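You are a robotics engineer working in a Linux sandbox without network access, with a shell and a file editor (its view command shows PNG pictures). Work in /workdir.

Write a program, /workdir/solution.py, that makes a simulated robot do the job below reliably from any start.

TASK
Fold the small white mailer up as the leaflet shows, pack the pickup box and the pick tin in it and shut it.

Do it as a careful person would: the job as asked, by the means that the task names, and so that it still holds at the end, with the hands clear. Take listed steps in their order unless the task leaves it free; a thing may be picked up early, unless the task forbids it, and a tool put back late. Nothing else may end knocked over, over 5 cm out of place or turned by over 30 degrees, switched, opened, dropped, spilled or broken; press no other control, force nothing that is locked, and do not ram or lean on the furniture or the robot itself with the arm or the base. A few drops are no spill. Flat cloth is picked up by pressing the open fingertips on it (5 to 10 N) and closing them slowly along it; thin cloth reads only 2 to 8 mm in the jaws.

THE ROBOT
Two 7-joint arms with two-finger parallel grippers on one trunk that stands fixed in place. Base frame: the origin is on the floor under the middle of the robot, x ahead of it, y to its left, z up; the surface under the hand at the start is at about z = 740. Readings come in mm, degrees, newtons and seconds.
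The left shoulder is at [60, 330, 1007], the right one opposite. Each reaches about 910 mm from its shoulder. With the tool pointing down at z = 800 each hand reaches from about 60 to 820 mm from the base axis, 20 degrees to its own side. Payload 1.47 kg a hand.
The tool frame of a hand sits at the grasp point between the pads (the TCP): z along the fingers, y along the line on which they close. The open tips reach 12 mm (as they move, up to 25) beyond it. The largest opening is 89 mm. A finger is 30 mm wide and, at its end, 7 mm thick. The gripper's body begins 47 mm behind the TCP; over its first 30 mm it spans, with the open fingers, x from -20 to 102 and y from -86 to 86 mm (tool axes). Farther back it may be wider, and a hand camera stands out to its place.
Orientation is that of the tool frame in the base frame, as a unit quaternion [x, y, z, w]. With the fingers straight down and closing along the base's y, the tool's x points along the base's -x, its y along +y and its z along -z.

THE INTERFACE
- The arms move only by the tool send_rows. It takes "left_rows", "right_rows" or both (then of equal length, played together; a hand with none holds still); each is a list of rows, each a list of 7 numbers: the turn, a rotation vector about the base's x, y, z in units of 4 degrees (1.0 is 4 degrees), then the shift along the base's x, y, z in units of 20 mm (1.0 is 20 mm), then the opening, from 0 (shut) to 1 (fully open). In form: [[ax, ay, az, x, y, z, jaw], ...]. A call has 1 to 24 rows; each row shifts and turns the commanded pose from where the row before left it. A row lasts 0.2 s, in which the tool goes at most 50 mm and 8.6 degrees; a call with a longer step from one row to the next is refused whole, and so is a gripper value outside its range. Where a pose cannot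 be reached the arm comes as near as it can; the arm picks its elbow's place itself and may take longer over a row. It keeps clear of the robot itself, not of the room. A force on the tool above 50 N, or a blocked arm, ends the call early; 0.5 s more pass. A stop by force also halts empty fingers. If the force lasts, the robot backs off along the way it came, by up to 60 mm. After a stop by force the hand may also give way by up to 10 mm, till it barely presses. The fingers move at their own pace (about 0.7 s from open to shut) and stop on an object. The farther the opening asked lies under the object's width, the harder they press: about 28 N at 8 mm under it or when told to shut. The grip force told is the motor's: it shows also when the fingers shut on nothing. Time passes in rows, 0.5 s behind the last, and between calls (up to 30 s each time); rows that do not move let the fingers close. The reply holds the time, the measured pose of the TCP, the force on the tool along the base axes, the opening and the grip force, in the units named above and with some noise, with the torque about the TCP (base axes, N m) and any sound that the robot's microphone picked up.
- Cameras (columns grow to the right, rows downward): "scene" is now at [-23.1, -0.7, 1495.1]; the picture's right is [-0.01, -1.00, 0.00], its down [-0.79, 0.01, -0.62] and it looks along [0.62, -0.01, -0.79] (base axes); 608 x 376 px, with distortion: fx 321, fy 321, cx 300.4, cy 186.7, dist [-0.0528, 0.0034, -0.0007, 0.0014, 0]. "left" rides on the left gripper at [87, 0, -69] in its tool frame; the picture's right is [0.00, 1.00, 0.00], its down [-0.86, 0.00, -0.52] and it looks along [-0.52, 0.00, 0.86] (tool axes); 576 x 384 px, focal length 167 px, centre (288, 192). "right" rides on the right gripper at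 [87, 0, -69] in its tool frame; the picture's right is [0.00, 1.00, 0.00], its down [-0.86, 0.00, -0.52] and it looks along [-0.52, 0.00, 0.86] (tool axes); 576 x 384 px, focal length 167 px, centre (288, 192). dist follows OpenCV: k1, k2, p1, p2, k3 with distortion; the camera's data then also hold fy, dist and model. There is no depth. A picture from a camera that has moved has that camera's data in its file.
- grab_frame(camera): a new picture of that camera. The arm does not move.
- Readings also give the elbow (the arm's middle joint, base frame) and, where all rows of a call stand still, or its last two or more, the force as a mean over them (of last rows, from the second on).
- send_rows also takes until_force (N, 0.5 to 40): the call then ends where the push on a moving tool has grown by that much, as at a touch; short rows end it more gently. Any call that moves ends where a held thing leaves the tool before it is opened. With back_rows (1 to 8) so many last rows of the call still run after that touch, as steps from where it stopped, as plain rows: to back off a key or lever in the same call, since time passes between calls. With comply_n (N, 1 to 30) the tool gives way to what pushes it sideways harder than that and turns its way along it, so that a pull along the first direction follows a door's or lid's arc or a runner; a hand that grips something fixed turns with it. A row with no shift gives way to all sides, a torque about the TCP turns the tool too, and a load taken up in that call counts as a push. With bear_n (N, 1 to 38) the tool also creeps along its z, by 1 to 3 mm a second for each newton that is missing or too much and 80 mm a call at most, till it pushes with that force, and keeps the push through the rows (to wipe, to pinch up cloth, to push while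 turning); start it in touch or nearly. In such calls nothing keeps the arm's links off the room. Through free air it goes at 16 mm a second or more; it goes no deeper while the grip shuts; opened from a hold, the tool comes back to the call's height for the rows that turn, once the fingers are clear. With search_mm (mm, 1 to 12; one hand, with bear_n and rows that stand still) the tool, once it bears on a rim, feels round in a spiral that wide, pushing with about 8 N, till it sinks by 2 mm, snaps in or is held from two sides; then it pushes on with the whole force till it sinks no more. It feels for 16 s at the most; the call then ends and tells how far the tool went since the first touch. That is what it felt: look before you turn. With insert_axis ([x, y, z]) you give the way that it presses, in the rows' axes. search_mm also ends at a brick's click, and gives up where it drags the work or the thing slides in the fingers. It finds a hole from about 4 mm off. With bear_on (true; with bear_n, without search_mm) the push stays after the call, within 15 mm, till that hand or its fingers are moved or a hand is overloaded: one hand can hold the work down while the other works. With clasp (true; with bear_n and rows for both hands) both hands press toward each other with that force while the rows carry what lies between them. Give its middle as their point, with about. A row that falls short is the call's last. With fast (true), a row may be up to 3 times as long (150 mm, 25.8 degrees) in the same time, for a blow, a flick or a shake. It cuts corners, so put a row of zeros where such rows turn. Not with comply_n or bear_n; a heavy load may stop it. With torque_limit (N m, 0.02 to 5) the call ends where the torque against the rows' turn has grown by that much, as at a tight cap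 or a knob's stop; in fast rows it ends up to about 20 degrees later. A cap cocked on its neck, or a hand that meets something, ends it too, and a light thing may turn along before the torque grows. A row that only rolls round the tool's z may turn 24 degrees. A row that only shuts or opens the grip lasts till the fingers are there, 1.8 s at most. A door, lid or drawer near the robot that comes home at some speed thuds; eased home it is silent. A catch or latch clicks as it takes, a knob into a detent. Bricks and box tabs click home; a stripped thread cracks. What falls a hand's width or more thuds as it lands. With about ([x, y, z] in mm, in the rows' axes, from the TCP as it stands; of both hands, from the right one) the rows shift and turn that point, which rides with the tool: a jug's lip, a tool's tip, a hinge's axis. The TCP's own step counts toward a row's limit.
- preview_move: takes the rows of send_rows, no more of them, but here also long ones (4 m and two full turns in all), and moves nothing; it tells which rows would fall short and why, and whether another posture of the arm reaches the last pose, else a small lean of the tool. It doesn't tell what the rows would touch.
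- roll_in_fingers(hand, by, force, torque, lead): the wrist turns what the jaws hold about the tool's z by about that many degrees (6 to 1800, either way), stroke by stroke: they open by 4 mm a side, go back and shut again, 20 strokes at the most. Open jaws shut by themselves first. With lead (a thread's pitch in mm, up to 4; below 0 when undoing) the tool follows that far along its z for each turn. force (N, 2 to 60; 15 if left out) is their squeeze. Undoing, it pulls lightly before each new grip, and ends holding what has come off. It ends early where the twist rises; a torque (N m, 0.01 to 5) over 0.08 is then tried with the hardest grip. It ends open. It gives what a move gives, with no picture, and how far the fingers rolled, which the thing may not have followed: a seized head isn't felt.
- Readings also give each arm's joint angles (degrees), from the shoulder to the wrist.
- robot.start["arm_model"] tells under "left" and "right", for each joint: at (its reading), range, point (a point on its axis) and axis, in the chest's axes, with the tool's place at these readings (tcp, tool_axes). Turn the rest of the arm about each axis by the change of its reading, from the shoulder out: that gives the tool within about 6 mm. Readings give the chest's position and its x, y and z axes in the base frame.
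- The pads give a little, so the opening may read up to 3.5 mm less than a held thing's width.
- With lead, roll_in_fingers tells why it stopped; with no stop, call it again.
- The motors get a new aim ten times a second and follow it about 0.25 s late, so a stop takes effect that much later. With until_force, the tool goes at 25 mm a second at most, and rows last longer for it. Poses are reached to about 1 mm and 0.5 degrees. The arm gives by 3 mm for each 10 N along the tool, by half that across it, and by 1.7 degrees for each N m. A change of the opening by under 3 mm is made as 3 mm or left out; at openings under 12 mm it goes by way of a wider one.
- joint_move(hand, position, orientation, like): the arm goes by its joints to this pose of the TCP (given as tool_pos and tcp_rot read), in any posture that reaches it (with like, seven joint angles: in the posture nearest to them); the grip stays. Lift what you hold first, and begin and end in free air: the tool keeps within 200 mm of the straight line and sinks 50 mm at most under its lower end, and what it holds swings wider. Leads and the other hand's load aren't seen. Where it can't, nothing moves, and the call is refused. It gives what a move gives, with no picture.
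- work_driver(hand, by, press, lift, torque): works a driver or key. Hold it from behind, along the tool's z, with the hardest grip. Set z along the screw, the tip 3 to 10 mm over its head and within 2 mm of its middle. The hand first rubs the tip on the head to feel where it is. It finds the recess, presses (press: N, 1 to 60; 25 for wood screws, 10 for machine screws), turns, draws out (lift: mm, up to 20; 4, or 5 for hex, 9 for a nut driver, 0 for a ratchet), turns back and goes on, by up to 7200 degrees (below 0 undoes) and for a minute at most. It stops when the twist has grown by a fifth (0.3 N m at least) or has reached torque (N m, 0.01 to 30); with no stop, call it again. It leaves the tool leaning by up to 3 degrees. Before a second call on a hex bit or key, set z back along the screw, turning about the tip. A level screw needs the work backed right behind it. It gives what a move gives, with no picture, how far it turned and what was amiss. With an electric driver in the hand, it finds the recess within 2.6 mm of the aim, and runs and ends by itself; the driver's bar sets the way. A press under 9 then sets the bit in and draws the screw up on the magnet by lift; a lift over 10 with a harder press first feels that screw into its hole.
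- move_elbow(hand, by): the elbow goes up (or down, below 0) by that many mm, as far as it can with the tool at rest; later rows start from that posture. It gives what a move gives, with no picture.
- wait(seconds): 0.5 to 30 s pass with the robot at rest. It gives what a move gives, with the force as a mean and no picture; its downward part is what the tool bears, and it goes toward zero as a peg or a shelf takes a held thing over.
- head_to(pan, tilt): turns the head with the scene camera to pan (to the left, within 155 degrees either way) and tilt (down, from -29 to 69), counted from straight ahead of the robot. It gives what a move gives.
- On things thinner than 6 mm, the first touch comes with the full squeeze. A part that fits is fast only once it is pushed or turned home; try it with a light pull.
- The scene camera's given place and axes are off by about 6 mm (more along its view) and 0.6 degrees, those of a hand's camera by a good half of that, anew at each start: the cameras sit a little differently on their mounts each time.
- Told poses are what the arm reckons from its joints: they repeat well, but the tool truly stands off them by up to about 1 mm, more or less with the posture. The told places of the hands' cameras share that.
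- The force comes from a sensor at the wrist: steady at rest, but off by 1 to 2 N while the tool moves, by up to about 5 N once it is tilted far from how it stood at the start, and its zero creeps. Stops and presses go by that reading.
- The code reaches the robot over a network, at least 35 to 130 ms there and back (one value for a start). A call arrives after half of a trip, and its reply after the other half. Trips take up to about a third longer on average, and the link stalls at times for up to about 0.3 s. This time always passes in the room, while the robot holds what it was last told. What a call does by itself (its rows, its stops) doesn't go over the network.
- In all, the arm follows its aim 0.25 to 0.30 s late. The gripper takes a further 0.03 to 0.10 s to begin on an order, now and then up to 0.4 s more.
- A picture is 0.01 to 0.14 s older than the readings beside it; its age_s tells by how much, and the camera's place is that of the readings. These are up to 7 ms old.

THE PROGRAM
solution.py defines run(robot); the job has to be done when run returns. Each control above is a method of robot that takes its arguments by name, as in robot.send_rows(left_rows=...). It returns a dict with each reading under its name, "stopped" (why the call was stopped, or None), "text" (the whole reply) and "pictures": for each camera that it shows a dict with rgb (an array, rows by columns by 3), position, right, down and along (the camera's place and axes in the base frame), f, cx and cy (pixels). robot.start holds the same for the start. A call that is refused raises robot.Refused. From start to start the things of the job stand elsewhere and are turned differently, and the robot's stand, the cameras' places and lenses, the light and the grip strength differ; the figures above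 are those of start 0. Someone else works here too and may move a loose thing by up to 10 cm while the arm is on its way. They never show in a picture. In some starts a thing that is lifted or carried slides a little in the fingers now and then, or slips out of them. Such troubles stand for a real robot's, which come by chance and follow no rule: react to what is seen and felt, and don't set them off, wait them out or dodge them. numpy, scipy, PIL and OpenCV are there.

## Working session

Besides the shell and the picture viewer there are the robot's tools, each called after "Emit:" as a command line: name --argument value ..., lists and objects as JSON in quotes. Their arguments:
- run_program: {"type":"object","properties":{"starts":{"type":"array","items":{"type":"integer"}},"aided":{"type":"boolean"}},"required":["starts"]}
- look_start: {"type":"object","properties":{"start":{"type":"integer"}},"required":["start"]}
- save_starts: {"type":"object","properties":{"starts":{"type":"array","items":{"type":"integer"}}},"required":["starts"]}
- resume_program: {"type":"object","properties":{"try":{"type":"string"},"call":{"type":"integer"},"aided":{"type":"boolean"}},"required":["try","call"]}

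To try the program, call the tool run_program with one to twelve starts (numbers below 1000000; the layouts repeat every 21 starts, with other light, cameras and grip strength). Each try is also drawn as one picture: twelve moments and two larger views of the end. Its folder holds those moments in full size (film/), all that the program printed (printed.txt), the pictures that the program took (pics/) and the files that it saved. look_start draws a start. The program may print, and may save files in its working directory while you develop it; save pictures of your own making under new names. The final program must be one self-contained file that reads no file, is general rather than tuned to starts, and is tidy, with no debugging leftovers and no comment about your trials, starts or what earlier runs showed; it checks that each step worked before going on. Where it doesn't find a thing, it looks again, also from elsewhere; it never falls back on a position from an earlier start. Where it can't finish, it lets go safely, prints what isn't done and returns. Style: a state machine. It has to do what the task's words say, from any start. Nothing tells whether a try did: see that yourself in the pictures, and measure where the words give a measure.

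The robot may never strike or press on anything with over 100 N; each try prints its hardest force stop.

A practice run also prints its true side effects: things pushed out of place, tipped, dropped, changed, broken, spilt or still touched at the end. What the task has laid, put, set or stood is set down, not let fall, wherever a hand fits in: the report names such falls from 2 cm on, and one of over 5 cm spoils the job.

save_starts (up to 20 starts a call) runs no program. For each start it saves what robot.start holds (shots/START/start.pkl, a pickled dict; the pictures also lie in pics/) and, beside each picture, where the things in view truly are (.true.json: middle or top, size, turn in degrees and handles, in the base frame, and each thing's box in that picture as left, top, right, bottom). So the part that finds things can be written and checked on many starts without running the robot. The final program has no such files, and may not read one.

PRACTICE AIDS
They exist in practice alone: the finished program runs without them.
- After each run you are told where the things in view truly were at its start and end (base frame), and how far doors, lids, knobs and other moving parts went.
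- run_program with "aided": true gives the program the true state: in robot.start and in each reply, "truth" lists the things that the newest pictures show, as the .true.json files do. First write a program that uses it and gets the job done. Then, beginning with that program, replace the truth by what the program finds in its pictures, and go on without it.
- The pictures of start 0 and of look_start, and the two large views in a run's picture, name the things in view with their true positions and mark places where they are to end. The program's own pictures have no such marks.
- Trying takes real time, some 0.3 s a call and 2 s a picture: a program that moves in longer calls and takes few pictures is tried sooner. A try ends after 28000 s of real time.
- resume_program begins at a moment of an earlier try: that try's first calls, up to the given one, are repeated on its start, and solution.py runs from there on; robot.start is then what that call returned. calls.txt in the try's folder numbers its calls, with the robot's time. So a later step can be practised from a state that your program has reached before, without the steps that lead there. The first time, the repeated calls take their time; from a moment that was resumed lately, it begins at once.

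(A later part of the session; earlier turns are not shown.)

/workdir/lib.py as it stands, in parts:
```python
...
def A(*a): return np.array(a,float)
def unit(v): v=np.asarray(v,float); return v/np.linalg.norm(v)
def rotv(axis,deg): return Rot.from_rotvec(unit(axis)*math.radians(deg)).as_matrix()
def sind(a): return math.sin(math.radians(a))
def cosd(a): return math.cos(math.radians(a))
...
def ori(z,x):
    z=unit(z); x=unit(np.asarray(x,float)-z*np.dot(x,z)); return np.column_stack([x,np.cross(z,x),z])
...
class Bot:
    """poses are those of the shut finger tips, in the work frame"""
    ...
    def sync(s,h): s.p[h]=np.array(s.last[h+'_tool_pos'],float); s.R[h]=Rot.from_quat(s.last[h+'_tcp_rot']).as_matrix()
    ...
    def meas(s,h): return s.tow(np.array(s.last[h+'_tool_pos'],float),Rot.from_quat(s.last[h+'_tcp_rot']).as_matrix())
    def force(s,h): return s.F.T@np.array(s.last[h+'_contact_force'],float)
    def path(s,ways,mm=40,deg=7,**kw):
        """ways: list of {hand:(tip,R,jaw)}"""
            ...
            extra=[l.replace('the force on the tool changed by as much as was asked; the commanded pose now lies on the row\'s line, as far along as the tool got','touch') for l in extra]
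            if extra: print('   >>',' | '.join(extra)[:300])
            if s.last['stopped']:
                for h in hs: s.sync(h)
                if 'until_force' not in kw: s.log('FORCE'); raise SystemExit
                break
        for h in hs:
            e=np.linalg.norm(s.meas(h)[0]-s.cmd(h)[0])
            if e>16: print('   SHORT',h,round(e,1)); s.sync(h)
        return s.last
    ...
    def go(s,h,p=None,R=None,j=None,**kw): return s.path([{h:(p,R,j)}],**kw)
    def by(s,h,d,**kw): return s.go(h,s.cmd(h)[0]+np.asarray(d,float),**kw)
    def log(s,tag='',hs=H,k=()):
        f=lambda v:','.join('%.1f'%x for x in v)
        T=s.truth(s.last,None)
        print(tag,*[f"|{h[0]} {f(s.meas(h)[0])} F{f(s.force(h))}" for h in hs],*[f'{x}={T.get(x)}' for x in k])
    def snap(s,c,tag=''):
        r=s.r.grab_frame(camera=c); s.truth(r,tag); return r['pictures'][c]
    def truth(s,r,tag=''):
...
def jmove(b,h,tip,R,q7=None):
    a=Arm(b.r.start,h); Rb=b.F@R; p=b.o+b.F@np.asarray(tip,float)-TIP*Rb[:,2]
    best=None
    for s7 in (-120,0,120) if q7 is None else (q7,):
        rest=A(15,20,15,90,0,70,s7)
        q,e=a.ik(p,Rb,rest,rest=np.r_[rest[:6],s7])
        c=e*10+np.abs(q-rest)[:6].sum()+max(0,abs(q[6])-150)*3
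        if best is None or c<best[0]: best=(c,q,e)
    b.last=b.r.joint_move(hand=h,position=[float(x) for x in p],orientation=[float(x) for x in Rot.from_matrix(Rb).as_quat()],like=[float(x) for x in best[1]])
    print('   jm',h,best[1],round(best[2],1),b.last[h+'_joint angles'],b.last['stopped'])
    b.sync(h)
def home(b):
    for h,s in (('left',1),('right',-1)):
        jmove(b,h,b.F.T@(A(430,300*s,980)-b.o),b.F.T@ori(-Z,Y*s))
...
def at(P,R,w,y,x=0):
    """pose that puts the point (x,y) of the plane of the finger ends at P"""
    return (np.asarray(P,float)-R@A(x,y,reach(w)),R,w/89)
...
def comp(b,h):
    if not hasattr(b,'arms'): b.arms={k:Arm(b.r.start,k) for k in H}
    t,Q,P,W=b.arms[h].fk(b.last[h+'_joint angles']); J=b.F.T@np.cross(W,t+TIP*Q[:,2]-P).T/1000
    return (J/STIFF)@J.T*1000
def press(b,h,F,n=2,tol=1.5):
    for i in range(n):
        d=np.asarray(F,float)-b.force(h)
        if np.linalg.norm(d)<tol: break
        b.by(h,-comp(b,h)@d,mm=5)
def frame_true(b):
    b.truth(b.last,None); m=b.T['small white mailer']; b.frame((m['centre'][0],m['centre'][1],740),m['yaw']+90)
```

Emit:
run_program --starts '[20,13]' --aided true

```text
start 20: the program ran to its end; ended at 28 s after 13 calls; force stops 0; side effects: pk box is still touched; picture: runs/014_start20/film.png
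truly, at the start (base frame, mm): small white mailer middle [563.0, 43.0, 741.0], turned -90.0 degrees; pickup box middle [575.0, 418.0, 749.0], turned -91.0 degrees; small white mailer inside top [567.0, 43.0, 743.0], turned -90.0 degrees; pick tin middle [580.0, -210.0, 748.0], turned 0.0 degrees; small white mailer right front ear middle [481.0, -66.0, 741.0], turned to -0.0 degrees (shut 90.0, open 0.0); small white mailer right wall top middle [563.0, -108.0, 741.0], turned to 0.0 degrees (shut 90.0, open 0.0); small white mailer right outer wall middle [563.0, -75.0, 741.0], turned to -0.0 degrees (shut 90.0, open 0.0); small white mailer right inner wall middle [563.0, -140.0, 741.0], turned to 0.0 degrees (shut 90.0, open 0.0); small white mailer front wall middle [479.0, 43.0, 741.0], turned to 0.0 degrees (shut 90.0, open 0.0); small white mailer right back ear middle [645.0, -66.0, 741.0], turned to 0.0 degrees (shut 90.0, open 0.0); small white mailer left front ear middle [480.0, 151.0, 741.0], turned to -0.0 degrees (shut 90.0, open 0.0); small white mailer back wall middle [646.0, 43.0, 741.0], turned to -0.0 degrees (shut 90.0, open 0.0); small white mailer left inner wall middle [562.0, 226.0, 741.0], turned to 0.0 degrees (shut 90.0, open 0.0); small white mailer left wall top middle [562.0, 194.0, 741.0], turned to 0.0 degrees (shut 90.0, open 0.0); small white mailer left outer wall middle [562.0, 161.0, 741.0], turned to -0.0 degrees (shut 90.0, open 0.0); small white mailer right lid wing middle [729.0, -55.0, 741.0], turned to 0.0 degrees (shut 90.0, open 0.0)
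truly, at the end (base frame, mm): small white mailer middle [563.0, 43.0, 741.0], turned -90.0 degrees; pickup box middle [575.0, 418.0, 749.0], turned -91.0 degrees; small white mailer inside top [567.0, 43.0, 743.0], turned -90.0 degrees; pick tin middle [580.0, -210.0, 748.0], turned 0.0 degrees; small white mailer front wall middle [479.0, 42.0, 741.0], turned to 0.0 degrees (shut 90.0, open 0.0); small white mailer back wall middle [646.0, 43.0, 741.0], turned to 0.0 degrees (shut 90.0, open 0.0); small white mailer right front ear middle [481.0, -66.0, 742.0], turned to 0.0 degrees (shut 90.0, open 0.0); small white mailer right outer wall middle [563.0, -75.0, 741.0], turned to 0.0 degrees (shut 90.0, open 0.0); small white mailer right back ear middle [645.0, -66.0, 742.0], turned to 0.0 degrees (shut 90.0, open 0.0); small white mailer left outer wall middle [562.0, 161.0, 741.0], turned to 0.0 degrees (shut 90.0, open 0.0); small white mailer left back ear middle [644.0, 152.0, 742.0], turned to 0.0 degrees (shut 90.0, open 0.0); small white mailer left front ear middle [480.0, 151.0, 742.0], turned to 0.0 degrees (shut 90.0, open 0.0); small white mailer lid middle [728.0, 43.0, 742.0], turned to -0.0 degrees (shut 90.0, open 0.0); small white mailer right wall top middle [563.0, -108.0, 742.0], turned to -0.0 degrees (shut 90.0, open 0.0); small white mailer left wall top middle [562.0, 193.0, 742.0], turned to -0.0 degrees (shut 90.0, open 0.0); small white mailer right lid wing middle [729.0, -55.0, 742.0], turned to -0.0 degrees (shut 90.0, open 0.0)
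truly, parts that move: small white mailer right front ear turns from 90 (shut) to 0 (open) degrees: -0 at the start, -0 to -0 on the way, 0 at the end; small white mailer right wall top turns from 90 (shut) to 0 (open) degrees: 0 at the start, 0 to 0 on the way, -0 at the end; small white mailer right outer wall turns from 90 (shut) to 0 (open) degrees: -0 at the start, -0 to -0 on the way, 0 at the end; small white mailer right inner wall turns from 90 (shut) to 0 (open) degrees: 0 at the start, 0 to 0 on the way, -0 at the end; small white mailer front wall turns from 90 (shut) to 0 (open) degrees: 0 at the start, 0 to 0 on the way, 0 at the end; small white mailer right back ear turns from 90 (shut) to 0 (open) degrees: 0 at the start, 0 to 0 on the way, 0 at the end; small white mailer left front ear turns from 90 (shut) to 0 (open) degrees: -0 at the start, -0 to -0 on the way, 0 at the end; small white mailer back wall turns from 90 (shut) to 0 (open) degrees: -0 at the start, -0 to -0 on the way, 0 at the end
   jm left [  6.8 -20.3  -1.9 131.1  -0.7  69.2  95.3] 0.2 [6.5, -20.4, -1.5, 131.2, -0.6, 69.2, 95.4] None
   jm right [  6.8 -20.3  -1.9 131.1  -0.7  69.2  95.3] 0.2 [6.2, -20.3, -1.4, 131.0, -0.5, 69.3, 94.9] None
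 |l 20.9,-16.1,9.9 F-2.0,0.8,5.5 |r -125.2,-28.1,-0.1 F0.2,-0.2,0.5
   SHORT left 30.7
hold |l 20.6,-15.9,9.8 F4.3,-1.4,25.4 |r -125.6,-28.0,0.1 F-0.1,0.1,0.1 M=563,43,741/0/0
push |l 20.5,-15.9,9.8 F4.1,-1.3,25.7 |r -85.2,-37.0,16.8 F-0.1,0.0,-0.2 M=563,43,741/0/0
 arc3 |r -74.5,-28.6,24.6 F0.0,0.0,0.0 fw=0.0
 arc6 |r -73.8,-28.7,27.5 F0.1,-0.2,0.2 fw=0.0
 arc10 |r -73.2,-28.1,32.2 F0.0,0.0,-0.6 fw=0.0

start 13: the program ran to its end; ended at 28 s after 15 calls; force stops 0; side effects: pk box is still touched; picture: runs/014_start13/film.png
truly, at the start (base frame, mm): small white mailer middle [545.0, 4.0, 741.0], turned -95.0 degrees; pickup box middle [581.0, 384.0, 749.0], turned -105.0 degrees; small white mailer inside top [549.0, 4.0, 743.0], turned -95.0 degrees; pick tin middle [580.0, -260.0, 748.0], turned 0.0 degrees; small white mailer left inner wall middle [561.0, 187.0, 741.0], turned to 0.0 degrees (shut 90.0, open 0.0); small white mailer left wall top middle [558.0, 155.0, 741.0], turned to 0.0 degrees (shut 90.0, open 0.0); small white mailer left front ear middle [473.0, 120.0, 741.0], turned to -0.0 degrees (shut 90.0, open 0.0); small white mailer left outer wall middle [555.0, 122.0, 741.0], turned to -0.0 degrees (shut 90.0, open 0.0); small white mailer right front ear middle [454.0, -97.0, 741.0], turned to -0.0 degrees (shut 90.0, open 0.0); small white mailer right wall top middle [532.0, -146.0, 741.0], turned to 0.0 degrees (shut 90.0, open 0.0); small white mailer right inner wall middle [529.0, -178.0, 741.0], turned to 0.0 degrees (shut 90.0, open 0.0); small white mailer right outer wall middle [535.0, -113.0, 741.0], turned to -0.0 degrees (shut 90.0, open 0.0); small white mailer left back ear middle [636.0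, 105.0, 741.0], turned to 0.0 degrees (shut 90.0, open 0.0); small white mailer front wall middle [462.0, 12.0, 741.0], turned to 0.0 degrees (shut 90.0, open 0.0); small white mailer right back ear middle [617.0, -111.0, 741.0], turned to 0.0 degrees (shut 90.0, open 0.0); mailer leaflet middle [791.0, 475.0, 873.0], turned -88.0 degrees
truly, at the end (base frame, mm): small white mailer middle [546.0, 4.0, 741.0], turned -95.0 degrees; pickup box middle [581.0, 384.0, 749.0], turned -105.0 degrees; small white mailer inside top [550.0, 4.0, 743.0], turned -95.0 degrees; pick tin middle [580.0, -260.0, 748.0], turned 0.0 degrees; small white mailer front wall middle [463.0, 11.0, 744.0], turned to 5.6 degrees (shut 90.0, open 0.0); small white mailer back wall middle [629.0, -3.0, 741.0], turned to 0.0 degrees (shut 90.0, open 0.0); small white mailer right front ear middle [455.0, -97.0, 744.0], turned to 0.0 degrees (shut 90.0, open 0.0); small white mailer right outer wall middle [536.0, -114.0, 741.0], turned to 0.0 degrees (shut 90.0, open 0.0); small white mailer right back ear middle [619.0, -111.0, 742.0], turned to 0.0 degrees (shut 90.0, open 0.0); small white mailer left outer wall middle [556.0, 122.0, 741.0], turned to 0.0 degrees (shut 90.0, open 0.0); small white mailer left back ear middle [637.0, 106.0, 742.0], turned to 0.0 degrees (shut 90.0, open 0.0); small white mailer left front ear middle [473.0, 119.0, 744.0], turned to 0.0 degrees (shut 90.0, open 0.0); small white mailer lid middle [711.0, -10.0, 742.0], turned to -0.0 degrees (shut 90.0, open 0.0); small white mailer right wall top middle [534.0, -146.0, 742.0], turned to -0.0 degrees (shut 90.0, open 0.0); small white mailer left wall top middle [558.0, 154.0, 742.0], turned to -0.0 degrees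 (shut 90.0, open 0.0); small white mailer right lid wing middle [703.0, -108.0, 742.0], turned to -0.0 degrees (shut 90.0, open 0.0)
truly, parts that move: small white mailer left inner wall turns from 90 (shut) to 0 (open) degrees: 0 at the start, 0 to 0 on the way, 0 at the end; small white mailer left wall top turns from 90 (shut) to 0 (open) degrees: 0 at the start, 0 to 0 on the way, -0 at the end; small white mailer left front ear turns from 90 (shut) to 0 (open) degrees: -0 at the start, -0 to -0 on the way, 0 at the end; small white mailer left outer wall turns from 90 (shut) to 0 (open) degrees: -0 at the start, -0 to -0 on the way, 0 at the end; small white mailer right front ear turns from 90 (shut) to 0 (open) degrees: -0 at the start, -0 to -0 on the way, 0 at the end; small white mailer right wall top turns from 90 (shut) to 0 (open) degrees: 0 at the start, 0 to 0 on the way, -0 at the end; small white mailer right inner wall turns from 90 (shut) to 0 (open) degrees: 0 at the start, 0 to 0 on the way, 0 at the end; small white mailer right outer wall turns from 90 (shut) to 0 (open) degrees: -0 at the start, -0 to -0 on the way, 0 at the end
   jm left [  6.8 -20.3  -1.9 131.1  -0.7  69.3  95.3] 0.2 [7.3, -20.4, -2.3, 131.2, -0.9, 69.1, 95.3] None
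   jm right [  6.8 -20.3  -1.9 131.   -0.7  69.2  95.3] 0.2 [7.3, -20.4, -2.4, 131.2, -0.8, 69.1, 95.2] None
 |l 19.8,-16.1,9.5 F-1.0,0.9,5.1 |r -124.6,-28.2,0.4 F-0.0,-0.8,2.0
   SHORT left 29.5
hold |l 19.9,-16.0,9.1 F4.0,-1.1,27.2 |r -125.1,-28.0,0.4 F0.3,-0.1,1.7 M=545,4,741/-5/0
push |l 19.9,-16.0,9.1 F4.5,-1.2,26.5 |r -117.3,-28.4,2.2 F-13.5,0.2,0.1 M=545,4,741/-5/0
 arc3 |r -116.6,-28.5,5.8 F-13.0,-0.8,-0.4 fw=5.6
 arc6 |r -116.0,-28.5,8.8 F-13.4,-0.8,-0.4 fw=8.7
 arc10 |r -114.8,-28.6,12.8 F-12.4,-0.8,-0.4 fw=12.9
 arc15 |r -113.0,-28.7,17.1 F-12.7,-0.4,-0.8 fw=17.7
 arc20 |r -110.9,-28.4,22.5 F-10.7,-0.1,0.3 fw=23.5
 arc26 |r -102.5,-29.0,29.1 F0.0,0.0,0.2 fw=5.6
 arc33 |r -99.7,-28.4,33.8 F-0.2,-0.3,-0.2 fw=5.6
```

```bash
cd /workdir; ls runs; ls -la --time-style=full-iso runs/*/film.png | tail -3
```

```text
003_start0
004_start20
005_start20
006_start20
007_start20
008_start20
009_start20
010_start20
011_start20
012_start20
013_start20
014_start13
014_start20
-rw-r--r-- 1 agent agent 1676951 1970-01-01 00:00:00.000000000 +0000 runs/013_start20/film.png
-rw-r--r-- 1 agent agent 1249509 1970-01-01 00:00:00.000000000 +0000 runs/014_start13/film.png
-rw-r--r-- 1 agent agent 1230047 1970-01-01 00:00:00.000000000 +0000 runs/014_start20/film.png
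```

```bash
cd /workdir; python3 - <<'E'
s=open('lib.py').read()
s=s.replace("            if e>16: print('   SHORT',h,round(e,1)); s.sync(h)","            if e>6+1.5*np.linalg.norm(s.force(h)): print('   SHORT',h,round(e,1)); s.sync(h)")
s=s.replace("    print('   jm',h,best[1],round(best[2],1),b.last[h+'_joint angles'],b.last['stopped'])\n","")
open('lib.py','w').write(s)
E
cat > e1.py <<'E'
def run(robot):
    b=Bot(robot); frame_true(b); R=['right']; K=('fw',)
    RL=rotv(X,-28)@ori(-Z,Y); R0=ori(-Z,-Y); s=np.sign(R0[0,1])
    def pose(u,z,a,v=-28): return at((u,v,z),rotv(Y,-a)@R0,0,7*s,0)
    home(b)
    b.path([{'left':((20,150,150),RL,0),'right':((-125,-60,150),R0,0)},{'left':((20,-16,25),),'right':pose(-118,25,0)},{'left':((20,-16,6),),'right':pose(-118,-2,0),'mm':6}]); b.log()
    b.snap('right',None)
    press(b,'left',(3,0,25)); b.log('hold',k=('M',))
    b.go('right',*pose(-108,-2,0),mm=4); b.log('touch',R)
    press(b,'right',(-14,0,2),n=3); b.log('push',k=('M',))
    p0=b.meas('right')[0]+A(7,0,0); C=comp(b,'right')
    for t,N,Fz in ((3,14,.5),(8,14,.5),(15,14,0),(25,13,-1),(35,12,-2),(45,10,-2),(55,9,-2)):
        d=C@A(-N,0,-Fz)
        g=pose(p0[0]+58.4*(1-cosd(t))-d[0],p0[2]+58.4*sind(t)-d[2],0)
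        b.go('right',*g,mm=3); b.log(f' arc{t}',R,K)
        if t>=10 and b.truth(b.last,None)['fw']<t*.2: return
    b.by('right',(-45,0,-8),mm=6); b.log(' off',R,K+('M',)); 
    b.path([{'left':(b.meas('left')[0]+A(0,0,15),)},{'left':((40,35,20),)}]); frame_true(b)
    b.go('left',(38,35,6),mm=6); press(b,'left',(0,0,15))
    def arc(t,r=45): return pose(-54-r*cosd(t)-1.5*sind(t),1.5+r*sind(t)-1.5*cosd(t),max(0,min(45,(90-t))),-45)
    b.path([{'right':pose(-135,25,35,-45)},{'right':pose(-118,14,45,-45)}])
    t0=20
    for top in (90,130,160,180):
        b.path([{'right':arc(t)} for t in np.arange(t0,top+.1,(top-t0)/12)],mm=8); b.log(f'at{top}',R,K)
        t0=top*.35
        b.path([{'right':arc(t)} for t in np.arange(top,t0-.1,-(top-t0)/8)],mm=12); b.log(f' rest',R,K+('M',))
    b.snap('right')
E
cat lib.py e1.py > solution.py
```

```text
(no output)
```

Emit:
run_program --starts '[20,13]' --aided true

```text
start 20: the program ran to its end; ended at 71 s after 32 calls; force stops 0; side effects: pk box is still touched; picture: runs/015_start20/film.png
truly, at the start (base frame, mm): small white mailer middle [563.0, 43.0, 741.0], turned -90.0 degrees; pickup box middle [575.0, 418.0, 749.0], turned -91.0 degrees; small white mailer inside top [567.0, 43.0, 743.0], turned -90.0 degrees; pick tin middle [580.0, -210.0, 748.0], turned 0.0 degrees; small white mailer right front ear middle [481.0, -66.0, 741.0], turned to -0.0 degrees (shut 90.0, open 0.0); small white mailer right wall top middle [563.0, -108.0, 741.0], turned to 0.0 degrees (shut 90.0, open 0.0); small white mailer right outer wall middle [563.0, -75.0, 741.0], turned to -0.0 degrees (shut 90.0, open 0.0); small white mailer right inner wall middle [563.0, -140.0, 741.0], turned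 to 0.0 degrees (shut 90.0, open 0.0); small white mailer front wall middle [479.0, 43.0, 741.0], turned to 0.0 degrees (shut 90.0, open 0.0); small white mailer right back ear middle [645.0, -66.0, 741.0], turned to 0.0 degrees (shut 90.0, open 0.0); small white mailer left front ear middle [480.0, 151.0, 741.0], turned to -0.0 degrees (shut 90.0, open 0.0); small white mailer back wall middle [646.0, 43.0, 741.0], turned to -0.0 degrees (shut 90.0, open 0.0); small white mailer left inner wall middle [562.0, 226.0, 741.0], turned to 0.0 degrees (shut 90.0, open 0.0); small white mailer left wall top middle [562.0, 194.0, 741.0], turned to 0.0 degrees (shut 90.0, open 0.0); small white mailer left outer wall middle [562.0, 161.0, 741.0], turned to -0.0 degrees (shut 90.0, open 0.0); small white mailer right lid wing middle [729.0, -55.0, 741.0], turned to 0.0 degrees (shut 90.0, open 0.0)
truly, at the end (base frame, mm): small white mailer middle [572.0, 43.0, 741.0], turned -85.0 degrees; pickup box middle [575.0, 418.0, 749.0], turned -91.0 degrees; small white mailer inside top [576.0, 43.0, 743.0], turned -85.0 degrees; pick tin middle [580.0, -210.0, 748.0], turned 0.0 degrees; small white mailer front wall middle [515.0, 38.0, 771.0], turned to 83.8 degrees (shut 90.0, open 0.0); small white mailer back wall middle [655.0, 51.0, 742.0], turned to 0.0 degrees (shut 90.0, open 0.0); small white mailer right front ear middle [512.0, -68.0, 768.0], turned to -32.7 degrees (shut 90.0, open 0.0); small white mailer left back ear middle [644.0, 159.0, 742.0], turned to 0.1 degrees (shut 90.0, open 0.0); small white mailer left outer wall middle [561.0, 161.0, 742.0], turned to 0.0 degrees (shut 90.0, open 0.0); small white mailer left wall top middle [558.0, 193.0, 742.0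], turned to -0.0 degrees (shut 90.0, open 0.0); small white mailer left front ear middle [493.0, 141.0, 768.0], turned to -32.7 degrees (shut 90.0, open 0.0); small white mailer lid middle [737.0, 58.0, 742.0], turned to -0.0 degrees (shut 90.0, open 0.0); small white mailer left inner wall middle [555.0, 226.0, 742.0], turned to -0.0 degrees (shut 90.0, open 0.0); small white mailer left lid wing middle [728.0, 156.0, 742.0], turned to 0.0 degrees (shut 90.0, open 0.0); small white mailer right outer wall middle [582.0, -74.0, 742.0], turned to 0.0 degrees (shut 90.0, open 0.0); small white mailer right back ear middle [663.0, -58.0, 742.0], turned to 0.3 degrees (shut 90.0, open 0.0)
truly, parts that move: small white mailer right front ear turns from 90 (shut) to 0 (open) degrees: -0 at the start, -54.2 to 0.1 on the way, -32.7 at the end; small white mailer right wall top turns from 90 (shut) to 0 (open) degrees: 0 at the start, 0 to 0 on the way, -0 at the end; small white mailer right outer wall turns from 90 (shut) to 0 (open) degrees: -0 at the start, -0 to 0.1 on the way, 0 at the end; small white mailer right inner wall turns from 90 (shut) to 0 (open) degrees: 0 at the start, 0 to 0 on the way, 0 at the end; small white mailer front wall turns from 90 (shut) to 0 (open) degrees: 0 at the start, 0 to 154.8 on the way, 83.8 at the end; small white mailer right back ear turns from 90 (shut) to 0 (open) degrees: 0 at the start, 0 to 0.3 on the way, 0.3 at the end; small white mailer left front ear turns from 90 (shut) to 0 (open) degrees: -0 at the start, -54.2 to -0 on the way, -32.7 at the end; small white mailer back wall turns from 90 (shut) to 0 (open) degrees: -0 at the start, -0 to 0.2 on the way, 0 at the end
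 |l 20.9,-16.0,9.9 F-2.4,1.3,6.1 |r -125.1,-27.5,-0.2 F-0.9,-0.5,3.9
hold |l 20.8,-15.9,9.6 F3.6,-0.8,23.3 |r -125.1,-27.5,-0.1 F-0.7,-0.4,4.1 M=563,43,741/0/0
touch |r -119.8,-27.0,-0.3 F-8.9,-1.9,7.7
push |l 21.2,-15.8,9.7 F4.6,-1.1,22.6 |r -117.9,-27.7,0.2 F-13.9,-0.4,2.4 M=564,43,741/1/0
 arc3 |r -117.4,-27.9,4.2 F-14.2,-1.4,-0.2 fw=4.2
 arc8 |r -116.2,-28.1,9.4 F-14.5,-1.6,-0.2 fw=9.3
 arc15 |r -115.0,-28.1,15.3 F-13.7,-1.2,-0.5 fw=15.3
 arc25 |r -110.8,-28.0,26.0 F-11.8,-1.7,1.3 fw=26.5
 arc35 |r -105.5,-28.0,34.8 F-10.3,-2.1,2.6 fw=36.7
 arc45 |r -98.8,-27.9,42.5 F-8.2,-0.9,2.7 fw=46.5
 arc55 |r -87.0,-28.0,49.6 F-0.1,-0.1,0.1 fw=22.7
 off |r -131.8,-27.7,41.6 F0.2,-0.2,-0.1 fw=22.7 M=564,43,741/1/0
at90 |r -62.5,-45.0,51.0 F-3.9,-1.2,8.8 fw=78.7
 rest |r -98.2,-46.1,18.8 F0.8,-0.1,-1.8 fw=38.2 M=572,43,741/5/0
at130 |r -28.9,-41.8,47.4 F0.9,1.9,11.2 fw=113.6
 rest |r -91.4,-46.4,28.6 F0.7,-0.1,-2.1 fw=55.4 M=572,43,741/5/0
at160 |r -19.0,-45.0,24.8 F-5.6,-1.6,11.1 fw=140.3
 rest |r -86.2,-46.4,34.0 F0.4,-0.5,-1.0 fw=71.6 M=572,43,741/5/0
at180 |r -13.6,-44.0,16.6 F-6.6,-3.4,20.5 fw=154.8
 rest |r -81.4,-46.1,37.9 F0.8,-0.3,-0.9 fw=83.8 M=572,43,741/5/0
   T  M=572,43,741/5/0 fw=83.8 lfe=-32.7 rfe=-32.7

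start 13: the program ran to its end; ended at 21 s after 8 calls; force stops 1, the hardest at 50 N; side effects: pk box is still touched; picture: runs/015_start13/film.png
truly, at the start (base frame, mm): small white mailer middle [545.0, 4.0, 741.0], turned -95.0 degrees; pickup box middle [581.0, 384.0, 749.0], turned -105.0 degrees; small white mailer inside top [549.0, 4.0, 743.0], turned -95.0 degrees; pick tin middle [580.0, -260.0, 748.0], turned 0.0 degrees; small white mailer left inner wall middle [561.0, 187.0, 741.0], turned to 0.0 degrees (shut 90.0, open 0.0); small white mailer left wall top middle [558.0, 155.0, 741.0], turned to 0.0 degrees (shut 90.0, open 0.0); small white mailer left front ear middle [473.0, 120.0, 741.0], turned to -0.0 degrees (shut 90.0, open 0.0); small white mailer left outer wall middle [555.0, 122.0, 741.0], turned to -0.0 degrees (shut 90.0, open 0.0); small white mailer right front ear middle [454.0, -97.0, 741.0], turned to -0.0 degrees (shut 90.0, open 0.0); small white mailer right wall top middle [532.0, -146.0, 741.0], turned to 0.0 degrees (shut 90.0, open 0.0); small white mailer right inner wall middle [529.0, -178.0, 741.0], turned to 0.0 degrees (shut 90.0, open 0.0); small white mailer right outer wall middle [535.0, -113.0, 741.0], turned to -0.0 degrees (shut 90.0, open 0.0); small white mailer left back ear middle [636.0, 105.0, 741.0], turned to 0.0 degrees (shut 90.0, open 0.0); small white mailer front wall middle [462.0, 12.0, 741.0], turned to 0.0 degrees (shut 90.0, open 0.0); small white mailer right back ear middle [617.0, -111.0, 741.0], turned to 0.0 degrees (shut 90.0, open 0.0); mailer leaflet middle [791.0, 475.0, 873.0], turned -88.0 degrees
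truly, at the end (base frame, mm): small white mailer middle [549.0, 4.0, 741.0], turned -94.0 degrees; pickup box middle [581.0, 384.0, 749.0], turned -105.0 degrees; small white mailer inside top [553.0, 4.0, 743.0], turned -94.0 degrees; pick tin middle [580.0, -260.0, 748.0], turned 0.0 degrees; small white mailer front wall middle [466.0, 10.0, 742.0], turned to 0.1 degrees (shut 90.0, open 0.0); small white mailer back wall middle [633.0, -1.0, 742.0], turned to 0.0 degrees (shut 90.0, open 0.0); small white mailer right front ear middle [460.0, -99.0, 742.0], turned to 0.3 degrees (shut 90.0, open 0.0); small white mailer right outer wall middle [542.0, -114.0, 742.0], turned to 0.0 degrees (shut 90.0, open 0.0); small white mailer left outer wall middle [557.0, 122.0, 742.0], turned to 0.9 degrees (shut 90.0, open 0.0); small white mailer right back ear middle [624.0, -110.0, 742.0], turned to 0.2 degrees (shut 90.0, open 0.0); small white mailer left back ear middle [639.0, 107.0, 742.0], turned to 0.0 degrees (shut 90.0, open 0.0); small white mailer left front ear middle [475.0, 118.0, 742.0], turned to 0.0 degrees (shut 90.0, open 0.0); small white mailer right wall top middle [540.0, -146.0, 742.0], turned to -0.0 degrees (shut 90.0, open 0.0); small white mailer lid middle [715.0, -7.0, 742.0], turned to -0.1 degrees (shut 90.0, open 0.0); small white mailer left wall top middle [559.0, 155.0, 742.0], turned to -0.1 degrees (shut 90.0, open 0.0); fuse cap middle [448.0, -50.0, 587.0], turned -90.0 degrees
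truly, parts that move: small white mailer left inner wall turns from 90 (shut) to 0 (open) degrees: 0 at the start, 0 to 0 on the way, 0 at the end; small white mailer left wall top turns from 90 (shut) to 0 (open) degrees: 0 at the start, -0.1 to 0 on the way, -0.1 at the end; small white mailer left front ear turns from 90 (shut) to 0 (open) degrees: -0 at the start, -0 to -0 on the way, 0 at the end; small white mailer left outer wall turns from 90 (shut) to 0 (open) degrees: -0 at the start, -0 to 0.9 on the way, 0.9 at the end; small white mailer right front ear turns from 90 (shut) to 0 (open) degrees: -0 at the start, -0 to 0.3 on the way, 0.3 at the end; small white mailer right wall top turns from 90 (shut) to 0 (open) degrees: 0 at the start, 0 to 0 on the way, -0 at the end; small white mailer right inner wall turns from 90 (shut) to 0 (open) degrees: 0 at the start, 0 to 0 on the way, 0 at the end; small white mailer right outer wall turns from 90 (shut) to 0 (open) degrees: -0 at the start, -0 to -0 on the way, 0 at the end
 |l 19.7,-16.1,9.4 F-2.2,1.4,6.3 |r -124.5,-28.3,0.4 F-1.4,-1.5,5.1
hold |l 19.8,-16.0,9.1 F4.2,-1.5,24.4 |r -124.5,-28.3,0.4 F-1.0,-1.3,4.8 M=545,4,741/-5/0
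touch |r -118.6,-27.6,0.4 F-7.1,-1.9,7.7
   >> stopped in row 2 (left hand): the force on the tool passed its limit at 50 N (the readings are from after the stop); the commanded pose is now the measured one
FORCE |l 19.7,-14.7,9.6 F-0.1,0.3,0.8 |r -116.4,-27.8,0.5 F-0.2,-0.3,1.2
```

```bash
cd /workdir
cat >> lib.py <<'E'
def touch(P,n,R,w=0):
    """pose in which the shut tip rests at P on a face with outward normal n"""
    n=unit(n); a,c=R[:,0]@n,R[:,1]@n
    k=15*math.tanh(5*a)*R[:,0]+7*math.tanh(5*c)*R[:,1]
    k=k+n*(15*abs(a)+7*abs(c)-k@n)
    return (np.asarray(P,float)+k,R,0)
E
tail -3 runs/015_start20/calls.txt; cat > e1.py <<'E'
def run(robot):
    b=Bot(robot); frame_true(b); R=['right']; K=('fw','rfe')
    R0=ori(-Z,-Y)
    def arc(t,r=36):
        d=A(sind(t),-cosd(t),0); n=A(-cosd(t),-sind(t),0)
        return touch(A(-57,-85,25)+r*d+1.5*n,n,R0)
    b.path([{'right':((-100,-50,75),R0)},{'right':(arc(-55)[0]+A(0,0,50),)},{'right':arc(-55)}]); b.log('',k=K)
    t0=-55
    for top,back in ((45,-20),(90,10),(135,40),(175,60)):
        b.path([{'right':arc(t)} for t in np.linspace(t0,top,9)],mm=12); b.log(f'at{top}',R,K)
        t0=back
        b.path([{'right':arc(t)} for t in np.linspace(top,t0,7)],mm=16); b.log(f' rest',R,K+('M',))
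    b.snap('right')
E
cat lib.py e1.py > solution.py
```

```text
30 68.2 s send_rows
31 71.3 s send_rows
32 71.4 s grab_frame
```

Emit:
resume_program --try "015_start20" --call 32 --aided true

```text
start 20: the program ran to its end; ended at 93 s after 10 calls; force stops 0; side effects: pk box is still touched; picture: runs/016_start20/film.png
truly, at the start (base frame, mm): small white mailer middle [563.0, 43.0, 741.0], turned -90.0 degrees; pickup box middle [575.0, 418.0, 749.0], turned -91.0 degrees; small white mailer inside top [567.0, 43.0, 743.0], turned -90.0 degrees; pick tin middle [580.0, -210.0, 748.0], turned 0.0 degrees; small white mailer right front ear middle [481.0, -66.0, 741.0], turned to -0.0 degrees (shut 90.0, open 0.0); small white mailer right wall top middle [563.0, -108.0, 741.0], turned to 0.0 degrees (shut 90.0, open 0.0); small white mailer right outer wall middle [563.0, -75.0, 741.0], turned to -0.0 degrees (shut 90.0, open 0.0); small white mailer right inner wall middle [563.0, -140.0, 741.0], turned to 0.0 degrees (shut 90.0, open 0.0); small white mailer front wall middle [479.0, 43.0, 741.0], turned to 0.0 degrees (shut 90.0, open 0.0); small white mailer right back ear middle [645.0, -66.0, 741.0], turned to 0.0 degrees (shut 90.0, open 0.0); small white mailer left front ear middle [480.0, 151.0, 741.0], turned to -0.0 degrees (shut 90.0, open 0.0); small white mailer back wall middle [646.0, 43.0, 741.0], turned to -0.0 degrees (shut 90.0, open 0.0); small white mailer left inner wall middle [562.0, 226.0, 741.0], turned to 0.0 degrees (shut 90.0, open 0.0); small white mailer left wall top middle [562.0, 194.0, 741.0], turned to 0.0 degrees (shut 90.0, open 0.0); small white mailer left outer wall middle [562.0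, 161.0, 741.0], turned to -0.0 degrees (shut 90.0, open 0.0); small white mailer right lid wing middle [729.0, -55.0, 741.0], turned to 0.0 degrees (shut 90.0, open 0.0)
truly, at the end (base frame, mm): small white mailer middle [571.0, 43.0, 741.0], turned -85.0 degrees; pickup box middle [575.0, 418.0, 749.0], turned -91.0 degrees; small white mailer inside top [575.0, 44.0, 743.0], turned -85.0 degrees; pick tin middle [580.0, -210.0, 748.0], turned 0.0 degrees; small white mailer right front ear middle [542.0, -44.0, 774.0], turned to 90.0 degrees (shut 90.0, open 0.0); small white mailer right outer wall middle [581.0, -74.0, 742.0], turned to 0.0 degrees (shut 90.0, open 0.0); small white mailer right wall top middle [583.0, -107.0, 742.0], turned to -0.0 degrees (shut 90.0, open 0.0); small white mailer back wall middle [654.0, 50.0, 742.0], turned to 0.1 degrees (shut 90.0, open 0.0); small white mailer left back ear middle [644.0, 158.0, 742.0], turned to 0.1 degrees (shut 90.0, open 0.0); small white mailer left outer wall middle [561.0, 161.0, 742.0], turned to 0.0 degrees (shut 90.0, open 0.0); small white mailer right inner wall middle [586.0, -139.0, 742.0], turned to -0.0 degrees (shut 90.0, open 0.0); small white mailer front wall middle [511.0, 38.0, 770.0], turned to 78.7 degrees (shut 90.0, open 0.0); small white mailer left wall top middle [558.0, 194.0, 742.0], turned to -0.0 degrees (shut 90.0, open 0.0); small white mailer left front ear middle [491.0, 142.0, 767.0], turned to -31.8 degrees (shut 90.0, open 0.0); small white mailer right back ear middle [662.0, -58.0, 742.0], turned to 0.3 degrees (shut 90.0, open 0.0); small white mailer lid middle [736.0, 57.0, 742.0], turned to -0.0 degrees (shut 90.0, open 0.0)
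truly, parts that move: small white mailer right front ear turns from 90 (shut) to 0 (open) degrees: -0 at the start, -54.2 to 172 on the way, 90 at the end; small white mailer right wall top turns from 90 (shut) to 0 (open) degrees: 0 at the start, 0 to 0 on the way, -0 at the end; small white mailer right outer wall turns from 90 (shut) to 0 (open) degrees: -0 at the start, -0 to 0.1 on the way, 0 at the end; small white mailer right inner wall turns from 90 (shut) to 0 (open) degrees: 0 at the start, 0 to 0 on the way, -0 at the end; small white mailer front wall turns from 90 (shut) to 0 (open) degrees: 0 at the start, 0 to 154.8 on the way, 78.7 at the end; small white mailer right back ear turns from 90 (shut) to 0 (open) degrees: 0 at the start, 0 to 0.3 on the way, 0.3 at the end; small white mailer left front ear turns from 90 (shut) to 0 (open) degrees: -0 at the start, -54.2 to -0 on the way, -31.8 at the end; small white mailer back wall turns from 90 (shut) to 0 (open) degrees: -0 at the start, -0 to 0.2 on the way, 0.1 at the end
 |l 33.7,35.9,9.6 F1.2,1.5,14.6 |r -93.3,-89.5,25.9 F0.7,0.1,-0.2 fw=83.8 rfe=-32.7
at45 |r -38.9,-126.8,25.6 F-0.8,-0.7,0.1 fw=90.5 rfe=41.6
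 rest |r -77.7,-104.7,25.5 F0.2,-0.3,-0.1 fw=84.0 rfe=6.1 M=572,43,741/5/0
at90 |r -20.6,-101.4,25.3 F-0.3,-1.1,0.4 fw=89.1 rfe=89.6
 rest |r -59.9,-131.2,25.2 F0.1,-0.0,0.0 fw=83.6 rfe=44.0 M=572,43,741/5/0
at135 |r -23.3,-74.9,25.3 F0.6,-0.5,0.4 fw=83.8 rfe=133.8
 rest |r -41.6,-128.3,25.8 F0.2,0.2,0.3 fw=81.0 rfe=68.0 M=572,43,741/5/0
at175 |r -43.5,-56.1,25.8 F2.4,-1.3,0.4 fw=78.5 rfe=172.0
 rest |r -33.4,-119.6,25.7 F0.2,0.2,0.1 fw=78.7 rfe=90.1 M=571,43,741/5/0
   T  M=571,43,741/5/0 fw=78.7 lfe=-31.8 rfe=90.0
```

```bash
cd /workdir; python3 show.py s=1.3
```

```text
/workdir/runs/016_start20 ['044_right', '058_right']
```

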